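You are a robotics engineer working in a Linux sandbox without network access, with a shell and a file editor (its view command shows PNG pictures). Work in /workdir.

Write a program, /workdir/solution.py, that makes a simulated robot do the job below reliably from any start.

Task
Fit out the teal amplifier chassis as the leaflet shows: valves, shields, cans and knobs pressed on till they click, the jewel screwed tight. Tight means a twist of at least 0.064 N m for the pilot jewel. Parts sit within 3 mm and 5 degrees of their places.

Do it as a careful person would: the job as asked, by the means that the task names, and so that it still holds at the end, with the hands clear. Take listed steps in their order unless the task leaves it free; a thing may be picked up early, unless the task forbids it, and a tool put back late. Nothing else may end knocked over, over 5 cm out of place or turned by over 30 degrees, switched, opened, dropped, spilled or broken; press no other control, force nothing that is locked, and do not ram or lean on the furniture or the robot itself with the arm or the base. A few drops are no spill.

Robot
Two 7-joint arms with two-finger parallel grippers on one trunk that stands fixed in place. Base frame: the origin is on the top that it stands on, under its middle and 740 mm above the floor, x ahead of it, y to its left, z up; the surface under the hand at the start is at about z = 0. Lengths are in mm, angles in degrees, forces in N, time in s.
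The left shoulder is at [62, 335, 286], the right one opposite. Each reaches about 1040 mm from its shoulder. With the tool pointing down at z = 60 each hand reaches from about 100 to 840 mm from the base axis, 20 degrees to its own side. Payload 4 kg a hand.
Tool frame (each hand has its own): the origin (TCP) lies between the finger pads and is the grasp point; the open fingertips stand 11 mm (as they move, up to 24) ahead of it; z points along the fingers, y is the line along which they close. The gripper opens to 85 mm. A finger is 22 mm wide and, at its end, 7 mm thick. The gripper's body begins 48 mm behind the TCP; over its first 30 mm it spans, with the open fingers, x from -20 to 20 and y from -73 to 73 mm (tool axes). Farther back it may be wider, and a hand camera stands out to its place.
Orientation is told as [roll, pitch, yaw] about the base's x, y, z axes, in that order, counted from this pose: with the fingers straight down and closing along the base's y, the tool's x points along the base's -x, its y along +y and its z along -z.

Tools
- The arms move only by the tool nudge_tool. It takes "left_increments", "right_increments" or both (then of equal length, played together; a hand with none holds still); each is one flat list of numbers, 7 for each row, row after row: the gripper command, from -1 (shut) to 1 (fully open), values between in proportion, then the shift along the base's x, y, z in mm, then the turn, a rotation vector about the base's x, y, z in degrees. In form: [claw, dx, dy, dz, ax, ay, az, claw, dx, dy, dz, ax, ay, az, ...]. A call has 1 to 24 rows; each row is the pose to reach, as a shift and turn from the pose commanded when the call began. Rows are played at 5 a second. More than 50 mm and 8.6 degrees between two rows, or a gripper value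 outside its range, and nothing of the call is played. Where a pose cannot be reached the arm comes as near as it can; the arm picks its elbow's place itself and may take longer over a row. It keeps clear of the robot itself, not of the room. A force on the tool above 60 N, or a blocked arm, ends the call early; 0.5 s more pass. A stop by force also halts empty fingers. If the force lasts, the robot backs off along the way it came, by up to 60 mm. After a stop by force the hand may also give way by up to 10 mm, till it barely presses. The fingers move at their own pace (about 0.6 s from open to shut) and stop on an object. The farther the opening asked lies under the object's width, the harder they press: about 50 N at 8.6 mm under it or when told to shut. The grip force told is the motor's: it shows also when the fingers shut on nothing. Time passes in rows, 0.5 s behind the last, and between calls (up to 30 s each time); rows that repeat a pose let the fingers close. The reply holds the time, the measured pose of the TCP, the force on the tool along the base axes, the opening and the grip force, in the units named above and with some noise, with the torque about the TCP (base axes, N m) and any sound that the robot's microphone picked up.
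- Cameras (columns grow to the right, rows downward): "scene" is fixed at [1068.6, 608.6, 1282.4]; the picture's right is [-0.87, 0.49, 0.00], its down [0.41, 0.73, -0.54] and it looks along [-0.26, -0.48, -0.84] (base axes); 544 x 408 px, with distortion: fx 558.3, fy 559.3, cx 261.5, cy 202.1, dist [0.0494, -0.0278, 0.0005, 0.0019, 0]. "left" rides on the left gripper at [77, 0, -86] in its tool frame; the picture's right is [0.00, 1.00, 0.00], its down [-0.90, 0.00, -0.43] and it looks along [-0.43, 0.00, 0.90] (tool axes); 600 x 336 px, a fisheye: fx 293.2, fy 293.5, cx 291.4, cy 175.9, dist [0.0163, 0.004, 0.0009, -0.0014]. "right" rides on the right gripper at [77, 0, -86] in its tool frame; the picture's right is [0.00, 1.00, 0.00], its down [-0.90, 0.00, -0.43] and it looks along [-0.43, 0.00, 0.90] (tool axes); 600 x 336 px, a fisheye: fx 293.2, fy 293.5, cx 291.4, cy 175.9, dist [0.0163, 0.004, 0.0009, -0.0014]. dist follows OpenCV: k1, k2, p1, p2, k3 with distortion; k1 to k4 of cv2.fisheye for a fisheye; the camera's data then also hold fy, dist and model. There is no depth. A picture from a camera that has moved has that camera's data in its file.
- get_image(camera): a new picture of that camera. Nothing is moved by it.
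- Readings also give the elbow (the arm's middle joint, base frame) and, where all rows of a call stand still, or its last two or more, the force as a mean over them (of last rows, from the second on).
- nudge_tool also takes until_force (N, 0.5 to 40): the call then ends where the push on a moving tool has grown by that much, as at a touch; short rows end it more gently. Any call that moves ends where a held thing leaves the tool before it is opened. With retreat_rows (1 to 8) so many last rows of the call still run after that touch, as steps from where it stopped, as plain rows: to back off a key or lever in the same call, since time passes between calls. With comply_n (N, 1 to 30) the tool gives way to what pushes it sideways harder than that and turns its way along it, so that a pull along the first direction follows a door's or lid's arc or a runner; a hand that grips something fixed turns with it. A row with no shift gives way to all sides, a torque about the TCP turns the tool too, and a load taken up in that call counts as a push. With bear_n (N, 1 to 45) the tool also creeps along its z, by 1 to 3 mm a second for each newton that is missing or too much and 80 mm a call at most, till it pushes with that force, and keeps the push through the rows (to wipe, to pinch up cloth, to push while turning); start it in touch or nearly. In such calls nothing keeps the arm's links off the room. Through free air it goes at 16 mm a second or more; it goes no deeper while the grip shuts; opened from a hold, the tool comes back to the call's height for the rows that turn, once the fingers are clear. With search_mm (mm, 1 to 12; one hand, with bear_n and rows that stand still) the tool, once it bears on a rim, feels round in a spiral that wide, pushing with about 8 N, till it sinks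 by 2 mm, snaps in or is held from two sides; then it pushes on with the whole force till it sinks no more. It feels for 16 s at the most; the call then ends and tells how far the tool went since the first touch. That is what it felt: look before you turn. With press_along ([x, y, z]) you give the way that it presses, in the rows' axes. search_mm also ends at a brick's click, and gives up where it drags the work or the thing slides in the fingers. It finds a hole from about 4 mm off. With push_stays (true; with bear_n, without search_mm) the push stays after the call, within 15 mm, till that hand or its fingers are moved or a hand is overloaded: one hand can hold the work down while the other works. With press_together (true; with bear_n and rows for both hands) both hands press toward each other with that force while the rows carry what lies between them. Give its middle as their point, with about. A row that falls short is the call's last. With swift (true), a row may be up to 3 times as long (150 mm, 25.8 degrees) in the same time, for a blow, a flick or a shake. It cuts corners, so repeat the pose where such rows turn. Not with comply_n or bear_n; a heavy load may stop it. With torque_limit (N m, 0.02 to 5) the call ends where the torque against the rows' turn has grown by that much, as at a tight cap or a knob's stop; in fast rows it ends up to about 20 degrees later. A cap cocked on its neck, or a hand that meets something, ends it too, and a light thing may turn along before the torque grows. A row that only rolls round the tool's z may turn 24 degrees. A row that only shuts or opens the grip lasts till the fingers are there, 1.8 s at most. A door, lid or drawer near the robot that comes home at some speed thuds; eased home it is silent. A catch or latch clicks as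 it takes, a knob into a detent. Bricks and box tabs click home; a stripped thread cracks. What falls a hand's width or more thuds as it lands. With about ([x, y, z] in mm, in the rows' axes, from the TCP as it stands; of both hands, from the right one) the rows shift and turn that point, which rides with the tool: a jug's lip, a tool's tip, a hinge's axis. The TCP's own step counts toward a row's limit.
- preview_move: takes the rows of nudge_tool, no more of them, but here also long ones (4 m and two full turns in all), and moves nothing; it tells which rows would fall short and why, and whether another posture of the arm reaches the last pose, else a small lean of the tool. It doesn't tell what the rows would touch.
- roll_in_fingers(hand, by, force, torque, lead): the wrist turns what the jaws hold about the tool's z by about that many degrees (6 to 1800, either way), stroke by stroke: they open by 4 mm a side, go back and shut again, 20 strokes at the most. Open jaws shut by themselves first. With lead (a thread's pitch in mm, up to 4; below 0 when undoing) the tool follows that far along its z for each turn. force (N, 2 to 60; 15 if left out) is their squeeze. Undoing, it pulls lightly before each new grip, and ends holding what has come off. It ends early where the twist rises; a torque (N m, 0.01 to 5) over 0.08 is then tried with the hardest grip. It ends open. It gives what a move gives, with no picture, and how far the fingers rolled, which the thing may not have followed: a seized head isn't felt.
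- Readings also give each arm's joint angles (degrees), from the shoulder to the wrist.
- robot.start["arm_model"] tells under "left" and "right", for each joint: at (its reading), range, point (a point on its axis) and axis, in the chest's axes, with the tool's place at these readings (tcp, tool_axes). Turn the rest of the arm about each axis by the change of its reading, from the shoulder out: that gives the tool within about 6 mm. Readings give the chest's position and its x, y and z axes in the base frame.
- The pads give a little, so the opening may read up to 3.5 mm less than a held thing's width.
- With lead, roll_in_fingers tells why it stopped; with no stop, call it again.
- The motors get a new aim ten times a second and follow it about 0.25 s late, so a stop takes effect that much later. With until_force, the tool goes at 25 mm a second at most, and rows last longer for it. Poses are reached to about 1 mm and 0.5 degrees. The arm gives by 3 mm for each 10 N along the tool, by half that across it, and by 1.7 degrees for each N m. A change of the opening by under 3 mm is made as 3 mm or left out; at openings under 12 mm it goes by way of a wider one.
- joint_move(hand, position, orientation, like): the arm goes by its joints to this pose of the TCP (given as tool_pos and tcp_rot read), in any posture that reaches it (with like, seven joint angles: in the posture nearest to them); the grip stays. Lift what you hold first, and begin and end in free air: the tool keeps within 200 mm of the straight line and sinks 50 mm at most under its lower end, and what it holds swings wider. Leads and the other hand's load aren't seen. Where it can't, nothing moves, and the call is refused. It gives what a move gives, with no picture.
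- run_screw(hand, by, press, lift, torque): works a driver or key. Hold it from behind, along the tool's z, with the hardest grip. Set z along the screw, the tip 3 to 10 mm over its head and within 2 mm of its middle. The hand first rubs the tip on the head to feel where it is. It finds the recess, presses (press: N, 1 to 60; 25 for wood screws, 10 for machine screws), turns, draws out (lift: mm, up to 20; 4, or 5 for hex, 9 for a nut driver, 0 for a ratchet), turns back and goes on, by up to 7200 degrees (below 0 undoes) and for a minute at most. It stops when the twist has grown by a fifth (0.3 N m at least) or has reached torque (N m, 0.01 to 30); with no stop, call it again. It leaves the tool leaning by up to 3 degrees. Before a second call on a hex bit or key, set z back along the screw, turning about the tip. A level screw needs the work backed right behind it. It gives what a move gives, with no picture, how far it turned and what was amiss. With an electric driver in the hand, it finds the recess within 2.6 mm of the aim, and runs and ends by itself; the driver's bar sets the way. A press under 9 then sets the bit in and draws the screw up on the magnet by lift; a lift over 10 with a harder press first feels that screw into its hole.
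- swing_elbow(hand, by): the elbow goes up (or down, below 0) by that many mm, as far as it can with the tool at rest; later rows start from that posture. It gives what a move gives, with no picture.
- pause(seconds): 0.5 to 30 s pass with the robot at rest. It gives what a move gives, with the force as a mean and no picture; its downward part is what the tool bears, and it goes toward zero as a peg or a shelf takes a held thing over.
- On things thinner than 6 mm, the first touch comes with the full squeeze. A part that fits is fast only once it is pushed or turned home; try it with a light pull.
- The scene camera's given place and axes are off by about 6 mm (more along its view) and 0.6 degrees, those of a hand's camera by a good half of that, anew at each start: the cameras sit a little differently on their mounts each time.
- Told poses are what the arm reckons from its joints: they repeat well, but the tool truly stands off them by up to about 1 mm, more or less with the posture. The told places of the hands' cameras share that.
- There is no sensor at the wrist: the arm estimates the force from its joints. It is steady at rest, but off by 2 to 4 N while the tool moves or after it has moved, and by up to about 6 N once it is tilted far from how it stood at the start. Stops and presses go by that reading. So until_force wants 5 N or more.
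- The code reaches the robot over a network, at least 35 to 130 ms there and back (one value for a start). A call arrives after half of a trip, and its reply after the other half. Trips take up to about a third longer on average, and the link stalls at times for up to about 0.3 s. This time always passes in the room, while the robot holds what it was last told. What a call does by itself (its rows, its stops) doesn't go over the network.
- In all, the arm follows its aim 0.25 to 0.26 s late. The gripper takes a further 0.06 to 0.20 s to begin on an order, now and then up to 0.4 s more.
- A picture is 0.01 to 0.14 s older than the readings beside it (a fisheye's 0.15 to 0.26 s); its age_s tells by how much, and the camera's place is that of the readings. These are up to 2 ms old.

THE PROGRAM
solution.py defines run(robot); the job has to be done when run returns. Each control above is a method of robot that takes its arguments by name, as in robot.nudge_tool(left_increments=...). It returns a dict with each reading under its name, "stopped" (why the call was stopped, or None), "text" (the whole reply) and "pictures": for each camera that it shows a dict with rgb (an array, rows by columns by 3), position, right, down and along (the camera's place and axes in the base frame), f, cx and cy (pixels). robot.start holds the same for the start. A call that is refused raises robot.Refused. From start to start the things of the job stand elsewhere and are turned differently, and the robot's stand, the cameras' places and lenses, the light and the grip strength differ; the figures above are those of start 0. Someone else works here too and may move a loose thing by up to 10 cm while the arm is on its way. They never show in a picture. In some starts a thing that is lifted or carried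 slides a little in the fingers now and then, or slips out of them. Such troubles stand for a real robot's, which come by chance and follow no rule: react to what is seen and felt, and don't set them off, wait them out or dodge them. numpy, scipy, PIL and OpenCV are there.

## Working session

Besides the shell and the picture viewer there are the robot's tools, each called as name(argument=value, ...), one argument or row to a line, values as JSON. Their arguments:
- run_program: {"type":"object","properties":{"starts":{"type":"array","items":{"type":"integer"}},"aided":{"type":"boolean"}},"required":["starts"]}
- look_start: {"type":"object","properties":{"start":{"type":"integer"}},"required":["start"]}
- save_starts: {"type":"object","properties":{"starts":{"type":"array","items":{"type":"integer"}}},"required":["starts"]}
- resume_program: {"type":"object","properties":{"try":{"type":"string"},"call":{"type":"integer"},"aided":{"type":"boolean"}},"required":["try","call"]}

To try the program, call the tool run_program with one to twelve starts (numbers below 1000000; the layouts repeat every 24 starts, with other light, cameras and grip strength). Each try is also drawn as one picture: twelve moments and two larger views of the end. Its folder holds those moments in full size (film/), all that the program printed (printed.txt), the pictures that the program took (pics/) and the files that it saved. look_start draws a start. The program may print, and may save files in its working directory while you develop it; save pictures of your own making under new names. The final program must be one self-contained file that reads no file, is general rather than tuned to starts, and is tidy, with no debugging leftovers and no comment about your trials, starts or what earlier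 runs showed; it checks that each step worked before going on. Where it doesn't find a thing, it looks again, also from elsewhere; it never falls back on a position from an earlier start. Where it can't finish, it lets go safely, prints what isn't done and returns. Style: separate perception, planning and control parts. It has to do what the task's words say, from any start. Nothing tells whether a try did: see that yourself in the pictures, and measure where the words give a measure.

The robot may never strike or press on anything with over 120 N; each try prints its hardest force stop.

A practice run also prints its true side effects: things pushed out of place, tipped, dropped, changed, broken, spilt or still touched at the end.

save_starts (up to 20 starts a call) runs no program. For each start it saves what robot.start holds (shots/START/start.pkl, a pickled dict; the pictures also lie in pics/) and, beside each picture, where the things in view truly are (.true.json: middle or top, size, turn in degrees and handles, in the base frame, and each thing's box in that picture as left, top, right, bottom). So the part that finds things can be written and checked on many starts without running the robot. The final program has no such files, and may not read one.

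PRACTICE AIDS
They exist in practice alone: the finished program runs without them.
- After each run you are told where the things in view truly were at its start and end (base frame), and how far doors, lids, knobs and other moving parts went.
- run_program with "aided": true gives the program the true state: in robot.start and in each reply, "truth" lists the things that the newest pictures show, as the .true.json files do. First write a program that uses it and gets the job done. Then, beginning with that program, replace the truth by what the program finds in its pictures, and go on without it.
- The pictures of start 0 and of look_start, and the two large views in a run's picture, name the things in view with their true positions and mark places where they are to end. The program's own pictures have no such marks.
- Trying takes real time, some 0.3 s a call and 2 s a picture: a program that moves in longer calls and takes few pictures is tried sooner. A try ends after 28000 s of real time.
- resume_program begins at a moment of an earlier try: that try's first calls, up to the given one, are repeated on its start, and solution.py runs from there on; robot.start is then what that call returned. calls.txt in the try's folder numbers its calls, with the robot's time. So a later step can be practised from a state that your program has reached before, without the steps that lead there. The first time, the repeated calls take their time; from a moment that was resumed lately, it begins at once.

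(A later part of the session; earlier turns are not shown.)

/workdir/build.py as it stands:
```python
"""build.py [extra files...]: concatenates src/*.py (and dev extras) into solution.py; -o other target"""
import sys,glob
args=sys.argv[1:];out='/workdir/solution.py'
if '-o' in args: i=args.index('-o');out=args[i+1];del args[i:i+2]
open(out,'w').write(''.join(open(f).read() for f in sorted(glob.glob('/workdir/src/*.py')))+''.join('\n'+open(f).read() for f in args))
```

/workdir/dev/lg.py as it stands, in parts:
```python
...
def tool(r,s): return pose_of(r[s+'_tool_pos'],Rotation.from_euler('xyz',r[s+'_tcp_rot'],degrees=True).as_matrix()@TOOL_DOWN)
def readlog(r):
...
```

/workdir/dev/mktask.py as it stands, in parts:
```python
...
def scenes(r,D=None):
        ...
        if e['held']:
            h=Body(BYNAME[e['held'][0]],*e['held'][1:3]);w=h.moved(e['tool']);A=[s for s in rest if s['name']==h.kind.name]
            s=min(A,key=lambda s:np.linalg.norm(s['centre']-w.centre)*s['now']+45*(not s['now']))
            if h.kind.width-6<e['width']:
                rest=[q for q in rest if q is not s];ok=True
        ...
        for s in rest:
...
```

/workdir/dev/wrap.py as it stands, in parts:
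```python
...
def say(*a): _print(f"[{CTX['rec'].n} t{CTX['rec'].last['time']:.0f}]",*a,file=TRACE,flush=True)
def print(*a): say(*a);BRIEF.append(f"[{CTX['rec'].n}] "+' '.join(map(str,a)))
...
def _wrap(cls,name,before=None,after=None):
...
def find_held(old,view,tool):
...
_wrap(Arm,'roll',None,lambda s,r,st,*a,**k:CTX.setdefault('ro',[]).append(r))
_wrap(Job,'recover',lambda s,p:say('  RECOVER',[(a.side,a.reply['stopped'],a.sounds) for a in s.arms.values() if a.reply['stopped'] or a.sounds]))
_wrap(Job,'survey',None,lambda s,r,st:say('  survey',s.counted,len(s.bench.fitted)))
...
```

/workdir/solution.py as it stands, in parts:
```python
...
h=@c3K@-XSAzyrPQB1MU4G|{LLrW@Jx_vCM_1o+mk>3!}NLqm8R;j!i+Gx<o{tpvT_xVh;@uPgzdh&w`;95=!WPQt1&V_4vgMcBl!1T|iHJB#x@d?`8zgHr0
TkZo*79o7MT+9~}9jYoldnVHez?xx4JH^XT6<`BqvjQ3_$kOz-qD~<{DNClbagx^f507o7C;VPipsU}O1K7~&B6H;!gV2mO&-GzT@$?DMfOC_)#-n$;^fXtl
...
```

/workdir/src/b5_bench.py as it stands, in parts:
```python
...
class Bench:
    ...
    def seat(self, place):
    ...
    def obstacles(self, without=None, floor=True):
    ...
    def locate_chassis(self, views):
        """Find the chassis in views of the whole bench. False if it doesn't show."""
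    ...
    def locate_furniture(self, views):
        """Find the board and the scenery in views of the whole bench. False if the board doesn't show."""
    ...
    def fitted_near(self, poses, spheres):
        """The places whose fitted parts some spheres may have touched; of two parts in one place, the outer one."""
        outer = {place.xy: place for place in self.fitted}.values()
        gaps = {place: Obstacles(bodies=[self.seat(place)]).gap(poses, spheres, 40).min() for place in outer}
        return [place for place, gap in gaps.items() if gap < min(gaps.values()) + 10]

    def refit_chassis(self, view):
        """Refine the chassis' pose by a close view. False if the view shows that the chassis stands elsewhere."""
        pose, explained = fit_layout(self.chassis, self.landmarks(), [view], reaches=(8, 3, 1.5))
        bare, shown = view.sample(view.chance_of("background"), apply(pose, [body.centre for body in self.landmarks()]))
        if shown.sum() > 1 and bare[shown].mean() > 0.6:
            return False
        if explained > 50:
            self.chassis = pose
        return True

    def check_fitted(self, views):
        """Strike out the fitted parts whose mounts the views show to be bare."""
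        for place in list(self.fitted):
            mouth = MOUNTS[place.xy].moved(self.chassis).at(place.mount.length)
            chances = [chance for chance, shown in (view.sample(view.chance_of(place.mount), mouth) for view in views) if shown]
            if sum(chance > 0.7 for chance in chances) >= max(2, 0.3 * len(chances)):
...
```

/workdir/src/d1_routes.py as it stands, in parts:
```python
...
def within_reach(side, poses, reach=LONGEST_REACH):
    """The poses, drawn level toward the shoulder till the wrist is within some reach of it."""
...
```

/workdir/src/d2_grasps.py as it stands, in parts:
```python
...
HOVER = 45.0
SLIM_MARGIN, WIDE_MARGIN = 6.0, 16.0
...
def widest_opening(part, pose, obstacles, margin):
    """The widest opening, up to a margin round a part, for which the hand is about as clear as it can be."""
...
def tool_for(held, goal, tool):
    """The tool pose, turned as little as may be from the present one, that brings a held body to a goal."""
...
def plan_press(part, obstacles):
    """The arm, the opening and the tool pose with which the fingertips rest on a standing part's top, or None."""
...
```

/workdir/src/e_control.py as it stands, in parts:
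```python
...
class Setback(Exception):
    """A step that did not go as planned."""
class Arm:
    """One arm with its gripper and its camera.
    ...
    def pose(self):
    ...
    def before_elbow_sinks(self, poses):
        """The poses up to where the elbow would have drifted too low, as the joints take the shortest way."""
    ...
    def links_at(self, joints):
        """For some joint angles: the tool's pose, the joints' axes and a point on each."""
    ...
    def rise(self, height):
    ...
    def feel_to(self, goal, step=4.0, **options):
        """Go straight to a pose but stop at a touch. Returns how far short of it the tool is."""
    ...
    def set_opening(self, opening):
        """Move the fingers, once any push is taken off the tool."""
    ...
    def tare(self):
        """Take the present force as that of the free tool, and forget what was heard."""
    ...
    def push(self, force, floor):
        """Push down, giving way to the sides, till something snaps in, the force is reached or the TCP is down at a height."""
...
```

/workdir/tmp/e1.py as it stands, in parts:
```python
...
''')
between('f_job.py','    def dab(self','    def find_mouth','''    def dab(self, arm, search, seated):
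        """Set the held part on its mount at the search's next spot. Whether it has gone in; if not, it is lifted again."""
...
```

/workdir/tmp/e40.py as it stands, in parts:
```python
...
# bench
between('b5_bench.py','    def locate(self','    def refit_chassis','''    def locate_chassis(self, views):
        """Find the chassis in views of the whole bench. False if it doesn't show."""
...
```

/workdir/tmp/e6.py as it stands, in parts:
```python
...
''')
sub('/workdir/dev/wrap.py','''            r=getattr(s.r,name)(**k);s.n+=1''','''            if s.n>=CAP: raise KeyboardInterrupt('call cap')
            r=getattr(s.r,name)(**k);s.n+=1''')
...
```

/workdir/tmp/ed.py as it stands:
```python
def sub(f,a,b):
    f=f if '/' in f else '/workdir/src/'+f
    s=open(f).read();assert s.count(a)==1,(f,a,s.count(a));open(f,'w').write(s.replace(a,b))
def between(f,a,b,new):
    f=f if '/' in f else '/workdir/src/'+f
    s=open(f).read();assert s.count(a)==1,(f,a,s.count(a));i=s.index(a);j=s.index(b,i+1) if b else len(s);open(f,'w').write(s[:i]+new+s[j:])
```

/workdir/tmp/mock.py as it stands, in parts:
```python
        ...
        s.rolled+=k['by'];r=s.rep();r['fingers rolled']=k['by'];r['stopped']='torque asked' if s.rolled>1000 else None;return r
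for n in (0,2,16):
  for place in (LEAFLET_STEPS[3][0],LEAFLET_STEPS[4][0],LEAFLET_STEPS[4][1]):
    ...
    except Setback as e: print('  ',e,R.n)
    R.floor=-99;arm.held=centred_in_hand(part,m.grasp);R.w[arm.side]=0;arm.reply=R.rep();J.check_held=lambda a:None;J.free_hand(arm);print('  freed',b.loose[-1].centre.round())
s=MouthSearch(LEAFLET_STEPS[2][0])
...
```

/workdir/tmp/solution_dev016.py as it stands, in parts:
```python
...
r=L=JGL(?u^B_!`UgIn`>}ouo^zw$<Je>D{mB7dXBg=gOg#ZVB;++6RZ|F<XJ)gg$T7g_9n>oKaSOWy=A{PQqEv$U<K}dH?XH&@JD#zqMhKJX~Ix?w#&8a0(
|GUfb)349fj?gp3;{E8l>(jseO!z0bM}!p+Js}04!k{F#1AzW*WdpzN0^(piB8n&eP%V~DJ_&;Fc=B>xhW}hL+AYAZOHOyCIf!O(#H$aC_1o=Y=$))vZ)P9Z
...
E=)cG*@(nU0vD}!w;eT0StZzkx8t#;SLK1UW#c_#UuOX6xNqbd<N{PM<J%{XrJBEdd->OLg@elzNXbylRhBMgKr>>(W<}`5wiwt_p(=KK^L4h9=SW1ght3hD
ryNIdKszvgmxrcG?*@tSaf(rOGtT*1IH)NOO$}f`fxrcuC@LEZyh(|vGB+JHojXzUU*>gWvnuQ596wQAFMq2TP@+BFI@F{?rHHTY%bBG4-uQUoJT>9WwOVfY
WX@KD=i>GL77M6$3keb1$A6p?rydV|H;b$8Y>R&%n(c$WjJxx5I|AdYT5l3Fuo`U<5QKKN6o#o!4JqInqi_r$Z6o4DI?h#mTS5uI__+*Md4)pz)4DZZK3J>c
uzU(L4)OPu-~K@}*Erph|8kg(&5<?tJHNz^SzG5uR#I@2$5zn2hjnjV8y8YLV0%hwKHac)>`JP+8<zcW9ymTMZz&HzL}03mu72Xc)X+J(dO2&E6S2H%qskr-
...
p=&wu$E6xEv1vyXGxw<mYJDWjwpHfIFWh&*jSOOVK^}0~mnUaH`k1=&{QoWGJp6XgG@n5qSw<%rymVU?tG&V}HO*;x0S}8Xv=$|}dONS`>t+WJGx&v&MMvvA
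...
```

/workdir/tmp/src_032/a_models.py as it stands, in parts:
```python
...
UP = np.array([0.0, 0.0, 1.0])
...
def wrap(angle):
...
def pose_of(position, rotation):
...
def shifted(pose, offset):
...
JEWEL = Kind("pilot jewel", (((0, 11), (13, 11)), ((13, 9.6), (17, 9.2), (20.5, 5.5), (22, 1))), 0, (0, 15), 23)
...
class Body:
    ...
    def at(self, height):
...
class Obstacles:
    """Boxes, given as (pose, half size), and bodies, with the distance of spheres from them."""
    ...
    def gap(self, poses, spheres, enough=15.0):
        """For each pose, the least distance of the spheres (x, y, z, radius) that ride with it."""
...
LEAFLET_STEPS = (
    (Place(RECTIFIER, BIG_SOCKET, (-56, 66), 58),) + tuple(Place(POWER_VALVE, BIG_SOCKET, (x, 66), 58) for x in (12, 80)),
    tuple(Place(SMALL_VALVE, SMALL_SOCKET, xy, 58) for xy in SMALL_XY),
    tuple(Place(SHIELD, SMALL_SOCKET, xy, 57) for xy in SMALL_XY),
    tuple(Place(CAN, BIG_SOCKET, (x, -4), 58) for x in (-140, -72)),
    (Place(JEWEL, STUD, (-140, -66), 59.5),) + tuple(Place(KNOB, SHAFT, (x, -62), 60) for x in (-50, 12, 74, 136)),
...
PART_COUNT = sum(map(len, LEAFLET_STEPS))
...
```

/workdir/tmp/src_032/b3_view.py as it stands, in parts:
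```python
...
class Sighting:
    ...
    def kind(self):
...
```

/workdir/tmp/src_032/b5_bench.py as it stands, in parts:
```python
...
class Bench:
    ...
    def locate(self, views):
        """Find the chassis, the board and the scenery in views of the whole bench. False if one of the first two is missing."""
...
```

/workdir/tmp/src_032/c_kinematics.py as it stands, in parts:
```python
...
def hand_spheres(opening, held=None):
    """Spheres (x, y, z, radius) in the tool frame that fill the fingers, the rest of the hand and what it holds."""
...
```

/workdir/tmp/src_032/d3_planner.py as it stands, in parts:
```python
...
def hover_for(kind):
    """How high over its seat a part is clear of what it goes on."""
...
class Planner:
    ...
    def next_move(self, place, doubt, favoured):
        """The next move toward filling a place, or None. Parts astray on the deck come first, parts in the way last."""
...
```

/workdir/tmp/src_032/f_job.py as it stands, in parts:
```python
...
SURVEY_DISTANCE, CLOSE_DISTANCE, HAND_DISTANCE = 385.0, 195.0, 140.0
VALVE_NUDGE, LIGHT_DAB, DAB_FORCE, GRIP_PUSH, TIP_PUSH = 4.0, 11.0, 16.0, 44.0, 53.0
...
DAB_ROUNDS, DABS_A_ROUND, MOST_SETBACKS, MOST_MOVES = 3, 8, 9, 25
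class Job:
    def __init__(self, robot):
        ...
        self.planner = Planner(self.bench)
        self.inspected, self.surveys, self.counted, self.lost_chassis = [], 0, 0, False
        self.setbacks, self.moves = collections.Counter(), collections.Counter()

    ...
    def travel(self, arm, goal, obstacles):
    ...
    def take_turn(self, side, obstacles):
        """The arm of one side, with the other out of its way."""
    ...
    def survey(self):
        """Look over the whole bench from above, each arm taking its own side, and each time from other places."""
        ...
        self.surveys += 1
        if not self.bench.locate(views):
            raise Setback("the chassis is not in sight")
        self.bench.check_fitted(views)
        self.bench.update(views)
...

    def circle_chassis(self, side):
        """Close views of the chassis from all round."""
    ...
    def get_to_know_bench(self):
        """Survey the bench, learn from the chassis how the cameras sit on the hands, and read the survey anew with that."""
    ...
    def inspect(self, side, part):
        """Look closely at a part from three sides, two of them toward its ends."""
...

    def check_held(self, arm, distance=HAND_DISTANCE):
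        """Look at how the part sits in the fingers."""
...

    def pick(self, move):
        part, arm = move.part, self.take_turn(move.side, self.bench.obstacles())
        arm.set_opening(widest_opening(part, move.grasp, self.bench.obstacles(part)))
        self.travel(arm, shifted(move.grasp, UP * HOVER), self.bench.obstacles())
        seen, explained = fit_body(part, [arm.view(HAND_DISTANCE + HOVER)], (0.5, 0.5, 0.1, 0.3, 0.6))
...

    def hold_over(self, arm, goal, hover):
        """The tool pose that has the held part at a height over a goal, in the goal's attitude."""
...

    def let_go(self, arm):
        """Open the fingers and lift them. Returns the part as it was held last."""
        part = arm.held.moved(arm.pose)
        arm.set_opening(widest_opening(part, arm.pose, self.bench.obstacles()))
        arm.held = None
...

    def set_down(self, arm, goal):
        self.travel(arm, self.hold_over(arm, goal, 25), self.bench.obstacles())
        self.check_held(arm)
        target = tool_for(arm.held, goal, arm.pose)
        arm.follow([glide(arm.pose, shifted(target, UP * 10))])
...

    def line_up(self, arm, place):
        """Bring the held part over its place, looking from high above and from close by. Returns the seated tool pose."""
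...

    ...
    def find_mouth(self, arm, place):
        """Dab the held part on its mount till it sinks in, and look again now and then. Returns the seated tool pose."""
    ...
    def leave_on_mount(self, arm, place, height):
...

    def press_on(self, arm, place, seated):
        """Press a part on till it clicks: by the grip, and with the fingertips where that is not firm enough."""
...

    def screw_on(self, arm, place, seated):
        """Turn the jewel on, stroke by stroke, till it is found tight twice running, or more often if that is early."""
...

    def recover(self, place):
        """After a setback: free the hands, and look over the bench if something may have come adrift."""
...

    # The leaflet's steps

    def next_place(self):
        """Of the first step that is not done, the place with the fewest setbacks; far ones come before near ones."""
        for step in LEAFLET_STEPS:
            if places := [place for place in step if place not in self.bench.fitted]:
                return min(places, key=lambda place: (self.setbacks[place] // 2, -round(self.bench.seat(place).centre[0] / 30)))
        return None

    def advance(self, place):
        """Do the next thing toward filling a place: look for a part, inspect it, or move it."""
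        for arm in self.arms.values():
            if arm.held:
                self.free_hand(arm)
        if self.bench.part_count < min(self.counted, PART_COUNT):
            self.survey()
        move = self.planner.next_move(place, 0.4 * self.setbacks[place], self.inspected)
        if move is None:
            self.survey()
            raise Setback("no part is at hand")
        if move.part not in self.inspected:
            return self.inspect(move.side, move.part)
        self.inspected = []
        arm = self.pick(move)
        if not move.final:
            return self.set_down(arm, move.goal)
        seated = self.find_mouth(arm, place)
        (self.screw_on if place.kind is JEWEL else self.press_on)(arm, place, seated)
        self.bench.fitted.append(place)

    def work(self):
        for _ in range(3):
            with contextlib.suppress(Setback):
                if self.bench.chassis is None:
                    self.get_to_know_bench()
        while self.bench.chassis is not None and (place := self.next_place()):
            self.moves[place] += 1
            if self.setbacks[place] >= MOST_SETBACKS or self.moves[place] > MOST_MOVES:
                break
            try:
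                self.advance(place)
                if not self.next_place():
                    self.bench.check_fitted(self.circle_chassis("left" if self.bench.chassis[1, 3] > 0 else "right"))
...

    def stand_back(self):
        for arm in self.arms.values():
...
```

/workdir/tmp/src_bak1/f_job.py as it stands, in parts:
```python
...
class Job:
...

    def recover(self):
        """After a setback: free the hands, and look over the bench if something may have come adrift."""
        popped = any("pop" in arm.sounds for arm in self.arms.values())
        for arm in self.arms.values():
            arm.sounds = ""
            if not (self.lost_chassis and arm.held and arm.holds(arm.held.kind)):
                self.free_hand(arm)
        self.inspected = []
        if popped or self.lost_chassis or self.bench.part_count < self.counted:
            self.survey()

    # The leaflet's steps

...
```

```bash
cd /workdir/tmp; cat > e41.py <<'EOF'
from ed import *
F='f_job.py'
sub('b5_bench.py','''        gaps = {place: Obstacles(bodies=[self.seat(place)]).gap(poses, spheres, 40).min() for place in outer}
        return [place for place, gap in gaps.items() if gap < min(gaps.values()) + 10]''','''        gaps = {place: Obstacles(bodies=[self.seat(place)]).gap(poses, spheres, 40).min() for place in outer}
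        return [place for place, gap in gaps.items() if gap < max(min(gaps.values()), 0) + 10 and place.kind is not JEWEL]''')
sub(F,'''        self.inspected, self.surveys, self.counted, self.lost_chassis = [], 0, 0, False
''','''        self.inspected, self.doubted, self.surveys, self.counted, self.lost_chassis = [], [], 0, 0, False
''')
sub(F,'''        if not self.bench.locate(views):
            raise Setback("the chassis is not in sight")
''','''        if not (self.bench.board is not None or self.bench.locate_furniture(views)) or not self.bench.locate_chassis(views):
            raise Setback("the chassis is not in sight")
''')
sub(F,'''        self.bench.locate(views)
''','''        self.bench.locate_furniture(views)
''')
sub(F,'''self.bench.obstacles(part)))
        self.travel(arm, shifted(move.grasp''','''self.bench.obstacles(part), WIDE_MARGIN + 6))
        self.travel(arm, shifted(move.grasp''')
sub(F,'''widest_opening(part, arm.pose, self.bench.obstacles()))''','''widest_opening(part, arm.pose, self.bench.obstacles(), WIDE_MARGIN - 4))''')
between(F,'    def check_held','    def pick','''    def check_held(self, arm, distance):
        """Look at how the part sits in the fingers. Returns the view and whether the part has moved."""
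        view = arm.view(distance, with_held=True)
        if not arm.is_holding:
            raise Setback("the part slipped out")
        seen, ends = find_held(arm.held, view, arm.pose), [0, arm.held.kind.length]
        moved = seen is not None and np.linalg.norm(seen.at(ends) - arm.held.at(ends), axis=1).max() > 3
        if moved:
            arm.held = seen
        return view, moved

''')
sub(F,'''    def let_go(self, arm):''','''    def bring_over(self, arm, goal, hover):
        """Bring the held part over a goal, and anew if it is then seen to have moved in the fingers. Returns the view."""
        for _ in range(4):
            self.travel(arm, self.hold_over(arm, goal, hover), self.bench.obstacles())
            view, moved = self.check_held(arm, HAND_DISTANCE)
            if not moved:
                return view
        raise Setback("the part does not stay put in the fingers")

    def let_go(self, arm):''')
sub(F,'''        self.travel(arm, self.hold_over(arm, goal, 25), self.bench.obstacles())
        self.check_held(arm)
''','''        self.bring_over(arm, goal, 25)
''')
between(F,'    def line_up','    def dab','''    def refit_chassis(self, view):
        self.lost_chassis = not self.bench.refit_chassis(view)
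        if self.lost_chassis:
            raise Setback("the chassis is not where it was")

    def line_up(self, arm, place):
        """Bring the held part over its place, looking from high above and from close by. Returns the seated tool pose."""
        hover = hover_for(place.kind)
        high = shifted(self.hold_over(arm, self.bench.seat(place), hover), UP * (100 - hover))
        self.travel(arm, within_reach(arm.side, high, 715), self.bench.obstacles())
        self.refit_chassis(self.check_held(arm, HAND_DISTANCE + 30)[0])
        self.refit_chassis(self.bring_over(arm, self.bench.seat(place), hover))
        return tool_for(arm.held, self.bench.seat(place), arm.pose)

''')
between(F,'    def press_on','    def screw_on','''    def press_top(self, part):
        """Press on a standing part with the fingertips. Returns whether it clicked, and how much higher it is than thought."""
        plan = plan_press(part, self.bench.obstacles(part))
        if plan is None:
            raise Setback("the part's top is out of reach")
        side, opening, touch = plan
        arm = self.take_turn(side, self.bench.obstacles())
        self.travel(arm, shifted(touch, UP * 22), self.bench.obstacles())
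        arm.set_opening(opening)
        arm.tare()
        arm.feel_to(shifted(touch, UP * -12), 2)
        arm.push(TIP_PUSH, touch[2, 3] - 10)
        height = arm.pose[2, 3] - touch[2, 3]
        arm.rise(HOVER)
        return "snap" in arm.sounds, height

    def press_on(self, arm, place, seated):
        """Press a part on till it clicks: by the grip, and with the fingertips where that is not firm enough."""
        arm.push(GRIP_PUSH, seated[2, 3] - 6)
        off = arm.foot - self.bench.seat(place).at(0)
        if "snap" not in arm.sounds and (np.hypot(*off[:2]) > 4 or off[2] > 7):
            arm.rise(hover_for(place.kind))
            raise Setback("the part is not in the mouth of its mount")
        part = self.leave_on_mount(arm, place, 2)
        if "snap" not in arm.sounds and not self.press_top(part)[0]:
            raise Setback("the part did not click")
        self.bench.loose.remove(part)

    def press_again(self):
        """Press the fitted parts that were near a hand when something was heard to come off."""
        for arm in self.arms.values():
            while arm.pops:
                self.doubted += self.bench.fitted_near(*arm.pops.pop())
        while self.doubted:
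            place = self.doubted.pop()
            if place in self.bench.fitted and place not in self.doubted:
                part = self.bench.seat(place)
                self.bench.fitted.remove(place)
                self.bench.loose.append(part)
                clicked, height = self.press_top(part)
                if not clicked and not -7 < height < 4:
                    raise Setback("a fitted part has come off")
                self.bench.loose.remove(part)
                self.bench.fitted.append(place)

''')
between(F,'    def recover','    # The leaflet','''    def recover(self):
        """After a setback: free the hands, or look for the chassis if it has moved."""
        for arm in self.arms.values():
            if self.lost_chassis and arm.is_holding:
                arm.rise(100)
            else:
                self.free_hand(arm)
        self.inspected = []
        if self.lost_chassis:
            self.survey()

''')
between(F,'    def next_place','    def stand_back','''    def next_place(self):
        """Of the first step that is not done, the place with the fewest setbacks; far ones come before near ones."""
        for step in LEAFLET_STEPS:
            if places := [place for place in step if place not in self.bench.fitted]:
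                return min(places, key=lambda place: (self.setbacks[place] // 2, -round(self.bench.seat(place).centre[0] / 30)))
        return None

    def advance(self, place):
        """Do the next thing toward filling a place: look for a part, inspect it, or move it."""
        for arm in self.arms.values():
            if arm.held:
                self.free_hand(arm)
        self.press_again()
        if self.bench.part_count < min(self.counted, PART_COUNT):
            self.survey()
        move = self.planner.next_move(place, 0.4 * self.setbacks[place], self.inspected)
        if move is None:
            self.survey()
            raise Setback("no part is at hand")
        if move.part not in self.inspected:
            return self.inspect(move.side, move.part)
        self.inspected = []
        arm = self.pick(move)
        if not move.final:
            return self.set_down(arm, move.goal)
        seated = self.find_mouth(arm, place)
        (self.screw_on if place.kind is JEWEL else self.press_on)(arm, place, seated)
        self.bench.fitted.append(place)
        self.press_again()

    def work(self):
        for _ in range(3):
            with contextlib.suppress(Setback):
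                if self.bench.chassis is None:
                    self.get_to_know_bench()
        while self.bench.chassis is not None and (place := self.next_place()):
            self.moves[place] += 1
            if self.setbacks[place] >= MOST_SETBACKS or self.moves[place] > MOST_MOVES:
                break
            try:
                self.advance(place)
                if not self.next_place():
                    self.bench.check_fitted(self.circle_chassis("left" if self.bench.chassis[1, 3] > 0 else "right"))
            except Setback as setback:
                print(f"{place.kind.name}: {setback}")
                self.setbacks[place] += 1
                with contextlib.suppress(Setback):
                    self.recover()

''')
W='/workdir/dev/wrap.py'
sub(W,"_wrap(Job,'recover',lambda s,p:say(","_wrap(Job,'press_top',None,lambda s,r,st,p:say('  PRESS_TOP',p.kind.name,r))\n_wrap(Job,'recover',lambda s:say(")
EOF
python3 e41.py; cd ..; cat dev/lib.py; cat tmp/t3.py | head -30; cat tmp/mk1.log tmp/mk2.log
```

```text
import glob,sys,pickle,os,time
for _f in sorted(glob.glob('/workdir/src/*.py')): exec(compile(open(_f).read(),_f,'exec'))
def mont(ims,c,out='/workdir/tmp/a.png'):
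    h=max(i.shape[0] for i in ims);w=max(i.shape[1] for i in ims)
    M=np.zeros(((len(ims)+c-1)//c*h,c*w,3),np.uint8)
    for k,i in enumerate(ims): M[k//c*h:k//c*h+i.shape[0],k%c*w:k%c*w+i.shape[1]]=i
    cv2.imwrite(out,M[...,::-1])
def told(p):
    return pose_of(p['position'],Rotation.from_matrix(np.column_stack([p['right'],p['down'],p['along']])).as_matrix())
def to_cam(T,P): return (np.asarray(P,float)-T[:3,3])@T[:3,:3]
LENS=Fisheye(dict(f=293.2,fy=293.5,cx=291.4,cy=175.9,dist=np.array([0.0163,0.004,0.0009,-0.0014])))
def proj(T,P): return LENS.project(to_cam(T,P))
def num(r): return int(r.rstrip('/').split('start')[1])
BYNAME={k.name:k for k in KINDS}
def hd(a,t=90): return np.array([np.cos(np.radians(a))*np.sin(np.radians(t)),np.sin(np.radians(a))*np.sin(np.radians(t)),np.cos(np.radians(t))])
import sys;sys.path.insert(0,'/workdir/dev')
from label import *
np.set_printoptions(suppress=True,precision=1,linewidth=180)
S=pickle.load(open('/workdir/tmp/scenes.pkl','rb'));L=pickle.load(open('/workdir/tmp/leaflet.pkl','rb'));MS=pickle.load(open('/workdir/tmp/matshift.pkl','rb'))
runs={num(r):r for r in glob.glob('/workdir/runs/01[0-2]_*')}
def bench_of(n):
    b=Bench();b.chassis=pickle.load(open(runs[n]+'/cal.pkl','rb'))['chassis'];mat=np.add((640,10),MS[n]);b.board=level_pose(*mat,0)
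    b.scenery=[(level_pose(*L[n][:3])@pose_of(np.zeros(3),turn([0,1,0],-27))@pose_of(UP*148.5,np.eye(3)),LEAFLET_HALF),(pose_of([285+MS[n][0],-415+MS[n][1],60],np.eye(3)),(125,105,90))]
    b.loose=[Body(BYNAME[k],np.array(p,float),a) for k,p,a,_ in S[n]]+[q for q in fixed_bodies(b.chassis,mat) if q.kind is LEAD_PLUG]
    return b
if __name__=='__main__':
  print([len(grips_of(k)[0]) for k in PART_KINDS])
  for n in map(int,sys.argv[1:]):
    b=bench_of(n);P=Planner(b);t=time.time();out=[]
    for step in LEAFLET_STEPS:
        for place in step:
            s=place.kind.name.split()[0][:3]+':'
            for it in range(5):
                ms=[m for m in [P.next_move(place,0,[])] if m]
                if not ms:
                    s+='FAIL'+str([(p.centre.round().tolist(),int(p.tilt)) for p in b.loose if p.kind is place.kind]);b.loose.remove([p for p in b.loose if p.kind is place.kind][0]);break
                m=max(ms,key=lambda m:m.merit);b.loose.remove(m.part)
                g=np.linalg.inv(m.part.frame)@m.grasp
                s+=f"{m.side[0]}{int(angle_between(m.grasp[:3,2],-UP)+.5)}/{int(angle_between(g[:3,2],-UP)+.5)}({m.merit:.0f}){'' if m.final else 'U' if m.goal.tilt<1 else 'L'}"
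                if m.final: break
                b.loose.append(m.goal)
            b.fitted.append(place);out.append(s)
    print(n,int(time.time()-t),' '.join(out),flush=True)
032_start59 268 242 held 58 with unsure 0 cal [24, 25] 0.38
032_start61 279 269 held 69 with unsure 28 cal [23, 22] 0.35
032_start62 231 224 held 60 with unsure 4 cal [16, 24] 0.17
032_start63 271 104 held 11 with unsure 1 cal [27, 23] 0.44
032_start64 249 240 held 62 with unsure 5 cal [28, 24] 0.48
032_start65 211 205 held 56 with unsure 2 cal [23, 22] 0.26
032_start66 222 215 held 62 with unsure 0 cal [21, 19] 0.34
032_start67 263 256 held 57 with unsure 4 cal [30, 26] 0.39
032_start68 591 238 held 30 with unsure 1 cal [25, 23] 0.38
032_start69 314 189 held 34 with unsure 5 cal [18, 20] 0.19
Traceback (most recent call last):
  File "/workdir/dev/mktask.py", line 73, in <module>
    n=num(r)%24;S,c=scenes(r);out=[];seen=[];mat=np.add((640,10),shift[n]);nh=nu=0
                    ~~~~~~^^^
  File "/workdir/dev/mktask.py", line 50, in scenes
    s=min(A,key=lambda s:np.linalg.norm(s['centre']-w.centre)*s['now']+45*(not s['now']))
ValueError: min() iterable argument is empty
```

```bash
cd /workdir/tmp; python3 - <<'EOF'
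from ed import *
sub('/workdir/dev/mktask.py',"""A=[s for s in rest if s['name']==h.kind.name]
""","""A=[s for s in rest if s['name']==h.kind.name]
            if not A: break
""")
sub('/workdir/tmp/mock.py',"for n in (0,2,16):","Arm.before_elbow_sinks=lambda s,p:p\nfor n in (0,2):")
sub('/workdir/tmp/mock.py',"J.check_held=lambda a:None;J.free_hand(arm);print('  freed',b.loose[-1].centre.round())","""J.check_held=lambda a,d:(None,False);J.free_hand(arm);print('  freed',b.loose[-1].centre.round())
    arm.pops.append((np.array([se,se]),hand_spheres(30)));print([(p.kind.name,p.xy) for p in b.fitted_near(*arm.pops[0])])
    try: J.press_again()
    except Setback as e: print(e,len(b.fitted))""")
EOF
(cd ../dev; nohup python3 mktask.py ../runs/032_start70 ../runs/032_start71 > ../tmp/mk2.log 2>&1 &)
cat > t20.py <<'EOF'
import sys;sys.path.insert(0,'/workdir/dev')
from lg import *
D=readlog('032_start67');last=D['start'];E=[];t=time.time()
class R: start=D['start']
for e in D['log'][:400]:
    if 'pic' in e: continue
    s=e['side'];r=e['r']
    if e['stack'].endswith('travel') and s+'_increments' in e['k']:
        rows=np.reshape(e['k'][s+'_increments'],(-1,7));T=tool(last,s);a=Arm(R,s);a.reply=last
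        poses=list(pose_of(T[:3,3]+rows[:,1:4],Rotation.from_rotvec(rows[:,4:],degrees=True).as_matrix()@T[:3,:3]))
        k=len(a.before_elbow_sinks(poses));a.reply=r;P,ax,pt=a.links_at(np.array(r[s+'_joint angles']))
        E.append((len(poses),k,round(a.sag),round(np.linalg.norm(P[:3,3]-a.pose[:3,3]),1),round(np.linalg.norm(pt[3]-r[s+'_elbow']),1)))
    last=r
print(time.time()-t,len(E),[e for e in E if e[2]>30 or e[1]<e[0]])
EOF
python3 t20.py; time python3 mock.py 2>&1 | tail -30; cat ../dev/train.py ../dev/tr.sh; du -sh ../data
```

```text
1.1936159133911133 139 [(15, 15, 44, np.float64(0.3), np.float64(0.5)), (21, 13, 75, np.float64(0.3), np.float64(0.4)), (10, 6, 49, np.float64(0.7), np.float64(1.2)), (10, 10, 43, np.float64(0.5), np.float64(0.6)), (11, 8, 55, np.float64(0.4), np.float64(0.9)), (15, 13, 51, np.float64(0.4), np.float64(0.7)), (21, 15, 97, np.float64(0.5), np.float64(0.5)), (21, 12, 85, np.float64(0.5), np.float64(0.3)), (14, 14, 31, np.float64(0.7), np.float64(0.6)), (16, 6, 167, np.float64(0.8), np.float64(0.5)), (21, 19, 52, np.float64(0.3), np.float64(0.6))]
   the part did not click 152
  freed [444. -11.  89.]
[('rectifier valve', (-56, 66)), ('power valve', (12, 66)), ('power valve', (80, 66)), ('valve shield', (0, 2)), ('valve shield', (62, 2)), ('valve shield', (124, 2))]
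a fitted part has come off 8
0 pilot jewel rim: the part did not find the mouth of its mount 39
  ok 79 1170.0
  freed [ 730. -510.    7.]
[('capacitor can', (-140, -4))]
a fitted part has come off 10
0 control knob rim: the part did not find the mouth of its mount 40
   the part did not click 61
  freed [545. -46.  72.]
[('capacitor can', (-72, -4))]
a fitted part has come off 10
2 capacitor can rim: the part did not find the mouth of its mount 130
   the part did not click 153
  freed [735. 240.  36.]
[('rectifier valve', (-56, 66)), ('power valve', (12, 66)), ('power valve', (80, 66)), ('valve shield', (0, 2)), ('valve shield', (62, 2)), ('valve shield', (124, 2))]
a fitted part has come off 8
2 pilot jewel rim: the part did not find the mouth of its mount 39
  ok 140 1032.0
  freed [ 830. -410.    7.]
[('capacitor can', (-140, -4)), ('capacitor can', (-72, -4))]
a fitted part has come off 10
2 control knob rim: the part did not find the mouth of its mount 39
   the part did not click 59
  freed [690. 240.  16.]
[('rectifier valve', (-56, 66)), ('power valve', (12, 66)), ('power valve', (80, 66)), ('valve shield', (0, 2)), ('valve shield', (62, 2)), ('valve shield', (124, 2)), ('capacitor can', (-140, -4)), ('capacitor can', (-72, -4))]
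a fitted part has come off 10
[0. 0.][-1.  0.][1. 0.][ 0. -1.][0. 1.][-1. -1.][-1.  1.][ 1. -1.][1. 1.][-2.  -0.2][-0.2 -2. ][-0.2  2. ]"""train.py out.pkl steps [init.pkl] [lr] [threads] [qat]"""
from net import *
import pickle,sys,time,threading
N=160;BATCH=16
def load(pattern='/workdir/data/*.pkl',skip=()):
    D=[];A=[];Wt=[]
    for f in sorted(glob.glob(pattern)):
        if any(f.endswith(s) for s in skip): continue
        for s in pickle.load(open(f,'rb')):
            t=s[2];ids=cv2.imdecode(s[1],0);cnt=np.bincount(ids.ravel(),minlength=256)
            for j in range(3,len(t)):
                k=int(t[j,0]);d=t[j,6]
                if d>520 or cnt[j]<40 or not(0<t[j,1]<600 and 0<t[j,2]<336): continue
                w=(1.5,1.2,1.2,1.5,.8,1,2.5,.15,.25,.25,.6,.08,.1,.08)[k-1]*min(1,(260/d)**2)
                if t.shape[1]>8: w*=t[j,8]
                A.append((len(D),j));Wt.append(w)
            D.append(s)
    return D,A,np.cumsum(Wt)/np.sum(Wt)
def sample(data,rng):
    D,A,cum=data;i,j=A[min(np.searchsorted(cum,rng.random()),len(A)-1)];jp,pn,t=D[i][:3];rgb=cv2.imdecode(jp,cv2.IMREAD_COLOR_RGB);ids=cv2.imdecode(pn,0)
    c=t[j,1:3]+0;s=min(np.exp(rng.uniform(np.log(.9),np.log(1.95)))*t[j,6]/293,rng.uniform(1.2,1.5))
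    if rng.random()<.15: c=rng.uniform([30,30],[570,300]);s=rng.uniform(.7,1.4)
    c=c+rng.uniform(-42,42,2)/s;c=np.clip(c,[40/s,40/s],[600-40/s,336-40/s])
    a=rng.uniform(0,2*np.pi) if rng.random()<.7 else rng.integers(4)*np.pi/2
    R=np.array([[np.cos(a),-np.sin(a)],[np.sin(a),np.cos(a)]])@np.diag([1,rng.choice([-1,1])])
    M=np.column_stack([R*s,(N-1)/2-s*R@c])
    if s<.8: rgb=cv2.GaussianBlur(rgb,(0,0),.35/s)
    im=cv2.warpAffine(rgb,M,(N,N),flags=cv2.INTER_LINEAR).astype('f4')/255
    I=cv2.warpAffine(ids,M,(N,N),flags=cv2.INTER_NEAREST,borderValue=255)
    if rng.random()<.25: im=cv2.GaussianBlur(im,(0,0),rng.uniform(.4,1.1))
    g=im.mean(-1,keepdims=True);im=np.maximum(g+(im-g)*np.float32(rng.uniform(.8,1.2)),0)
    im=im**np.float32(np.exp(rng.normal(0,.12)))*np.exp(rng.normal(0,.2)+rng.normal(0,.06,3)).astype('f4')
    if rng.random()<.3: im*=np.exp(cv2.resize(rng.normal(-.1,.3,(4,4)).astype('f4'),(N,N),interpolation=cv2.INTER_CUBIC))[...,None]
    if rng.random()<.3: im+=rng.standard_normal((N,N,3),'f4')*np.float32(rng.uniform(0,.02))
    im=(np.sqrt(np.clip(im,0,1))-np.float32(.6))*4
    cls=np.zeros(256,int);cls[:len(t)]=t[:,0];sub=np.stack([I[::2,::2],I[::2,1::2],I[1::2,::2],I[1::2,1::2]]).reshape(4,-1)
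    valid=(sub!=255).all(0);C=cls[sub];top=sub.max(0);fg=np.flatnonzero(valid&(top>2)&((sub==top).sum(0)>=2));k=top[fg]
    px=np.column_stack([fg%(N//2),fg//(N//2)])*2+.5
    tgt=np.column_stack([t[k,5],(t[k,1:3]@M[:,:2].T+M[:,2]-px)/16,t[k,3:5]@R.T]).astype('f4')
    ppm=s*293/np.maximum(t[:,6],1);wi=np.clip(ppm/.8,0,1)**2;area=np.bincount(k,minlength=len(t))
    wr=(wi[k]*np.minimum(12/np.sqrt(area[k]),2)).astype('f4')
    return im,C,valid,fg,tgt,wr,(cls[k]<=7)|(cls[k]==14)
def loss(o,C,valid,fg,tgt,wr,hasaxis):
    o=o.reshape(-1,o.shape[-1]);z=o[:,:NCLS]-o[:,:NCLS].max(1,keepdims=True);e=np.exp(z);S=e.sum(1,keepdims=True);p=e/S;n=np.arange(len(o))
    w=valid*np.where((C>14).any(0),np.float32(.3),np.float32(1));ce=((np.log(S[:,0])-z[n,C].mean(0))*w).sum()
    for c in C: p[n,c]-=.25
    d=np.zeros_like(o);d[:,:NCLS]=p*w[:,None];r=o[fg,NCLS:]-tgt
    no=np.sqrt((r[:,1:3]**2).sum(1)+.01);na=np.sqrt((r[:,[0,3,4]]**2).sum(1)+.25);g=np.empty_like(r)
    g[:,1:3]=r[:,1:3]/no[:,None]*1.0;g[:,[0,3,4]]=r[:,[0,3,4]]*(hasaxis/na)[:,None]*1.5;d[fg,NCLS:]=g*wr[:,None]
    return d/1000,np.array([ce/1000,(np.hypot(r[:,1],r[:,2])*wr).sum()*16,wr.sum(),(np.linalg.norm(r[:,[0,3,4]],axis=1)*wr*hasaxis).sum(),(wr*hasaxis).sum()])
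def ns(g):
    x=g/(np.linalg.norm(g)+1e-12)
    for _ in range(5): a=x.T@x;x=3.4445*x+x@(-4.775*a+2.0315*a@a)
    return x
def steps_of(W): return [np.sqrt((w**2).mean())/(5 if 0<k<len(W)-4 else 24) for k,w in enumerate(W)]
def quant(W): return [(np.clip(np.round(w/q),-127,127)*q).astype('f4') for w,q in zip(W,steps_of(W))]
if __name__=='__main__':
    a=sys.argv+[None]*6;out,steps=a[1],int(a[2]);W,B=pickle.load(open(a[3],'rb')) if a[3] and a[3]!='-' else init();LR=float(a[4] or .015);NT=int(a[5] or 2);QAT=float(a[6] or 0)
    data=load(skip=os.environ.get('SKIP','').split());print(len(data[0]),len(data[1]),flush=True)
    rngs=[np.random.default_rng() for _ in range(NT)];P=W+B;m=[p*0 for p in P];v=[p*0 for p in P];tot=0;t0=time.time();gn=None
    for it in range(1,steps+1):
        net=Net(quant(W) if it>steps*(1-QAT) else W,B);res=[None]*NT
        def work(q):
            G=net.grads();st=0
            for _ in range(BATCH//NT):
                s=sample(data,rngs[q]);keep=[];o=net.forward(s[0],keep);d,l=loss(o,*s[1:]);net.backward(keep,d.reshape(o.shape),G);st=st+l
            res[q]=(G,st)
        th=[threading.Thread(target=work,args=(q,)) for q in range(1,NT)];[t.start() for t in th];work(0);[t.join() for t in th]
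        tot=tot+sum(r[1] for r in res);f=min(it/100,1,(1-(it-1)/steps)/.7+.01)
        G=[np.bincount(IDX[k].ravel(),sum(r[0][0][k] for r in res).ravel()).reshape(W[k].shape).astype('f4') for k in range(len(W))]+[sum(r[0][1][k] for r in res).reshape(-1,4).sum(1) for k in range(len(W))]
        n=np.sqrt(sum((g**2).sum() for g in G));gn=n if gn is None else gn;clip=np.float32(min(1,2*gn/n));gn=.98*gn+.02*min(n,2*gn)
        for k,(p,g) in enumerate(zip(P,G)):
            g=g*clip
            if 0<k<len(W)-4:
                m[k]=.92*m[k]+g;u=ns((g+.92*m[k]).ravel()[IDX[k]].reshape(-1,p.shape[-1]*4))
                p*=np.float32(1-LR*f*.025);p-=np.float32(LR*f)*u.reshape(p.shape+(4,))[...,0]
            else:
                m[k]=.9*m[k]+.1*g;v[k]=.99*v[k]+.01*g*g;p-=(LR*f*.5*(m[k]/(1-.9**it))/(np.sqrt(v[k]/(1-.99**it))+1e-8)).astype('f4')
        if it%250==0 or it==steps or it==20:
            k=250 if it>20 else 20;print(it,int(time.time()-t0),'ce %.4f off %.2f axis %.3f'%(tot[0]/k/BATCH,tot[1]/tot[2],tot[3]/tot[4]),flush=True);tot=0
            pickle.dump((quant(W) if it==steps and QAT else W,B),open(out,'wb'))
#!/bin/bash
export MALLOC_MMAP_THRESHOLD_=1000000000 MALLOC_TRIM_THRESHOLD_=1000000000 MALLOC_ARENA_MAX=1
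cd /workdir; exec nice -n 10 python3 dev/train.py "$@" > "${1%.pkl}.log" 2>&1
611M	../data
real	0m4.730s
user	0m4.590s
sys	0m0.077s
```

```bash
cd /workdir; python3 build.py dev/wrap.py; python3 -c "
import ast;ast.parse(open('solution.py').read())"; wc solution.py; sleep 150; cat tmp/mk2.log; ps aux | grep mktask | grep -v grep | wc -l
```

```text
  2589  12105 180464 solution.py
032_start70 196 185 held 53 with unsure 7 cal [21, 26] 0.26
032_start71 227 219 held 61 with unsure 2 cal [19, 28] 0.39
0
```

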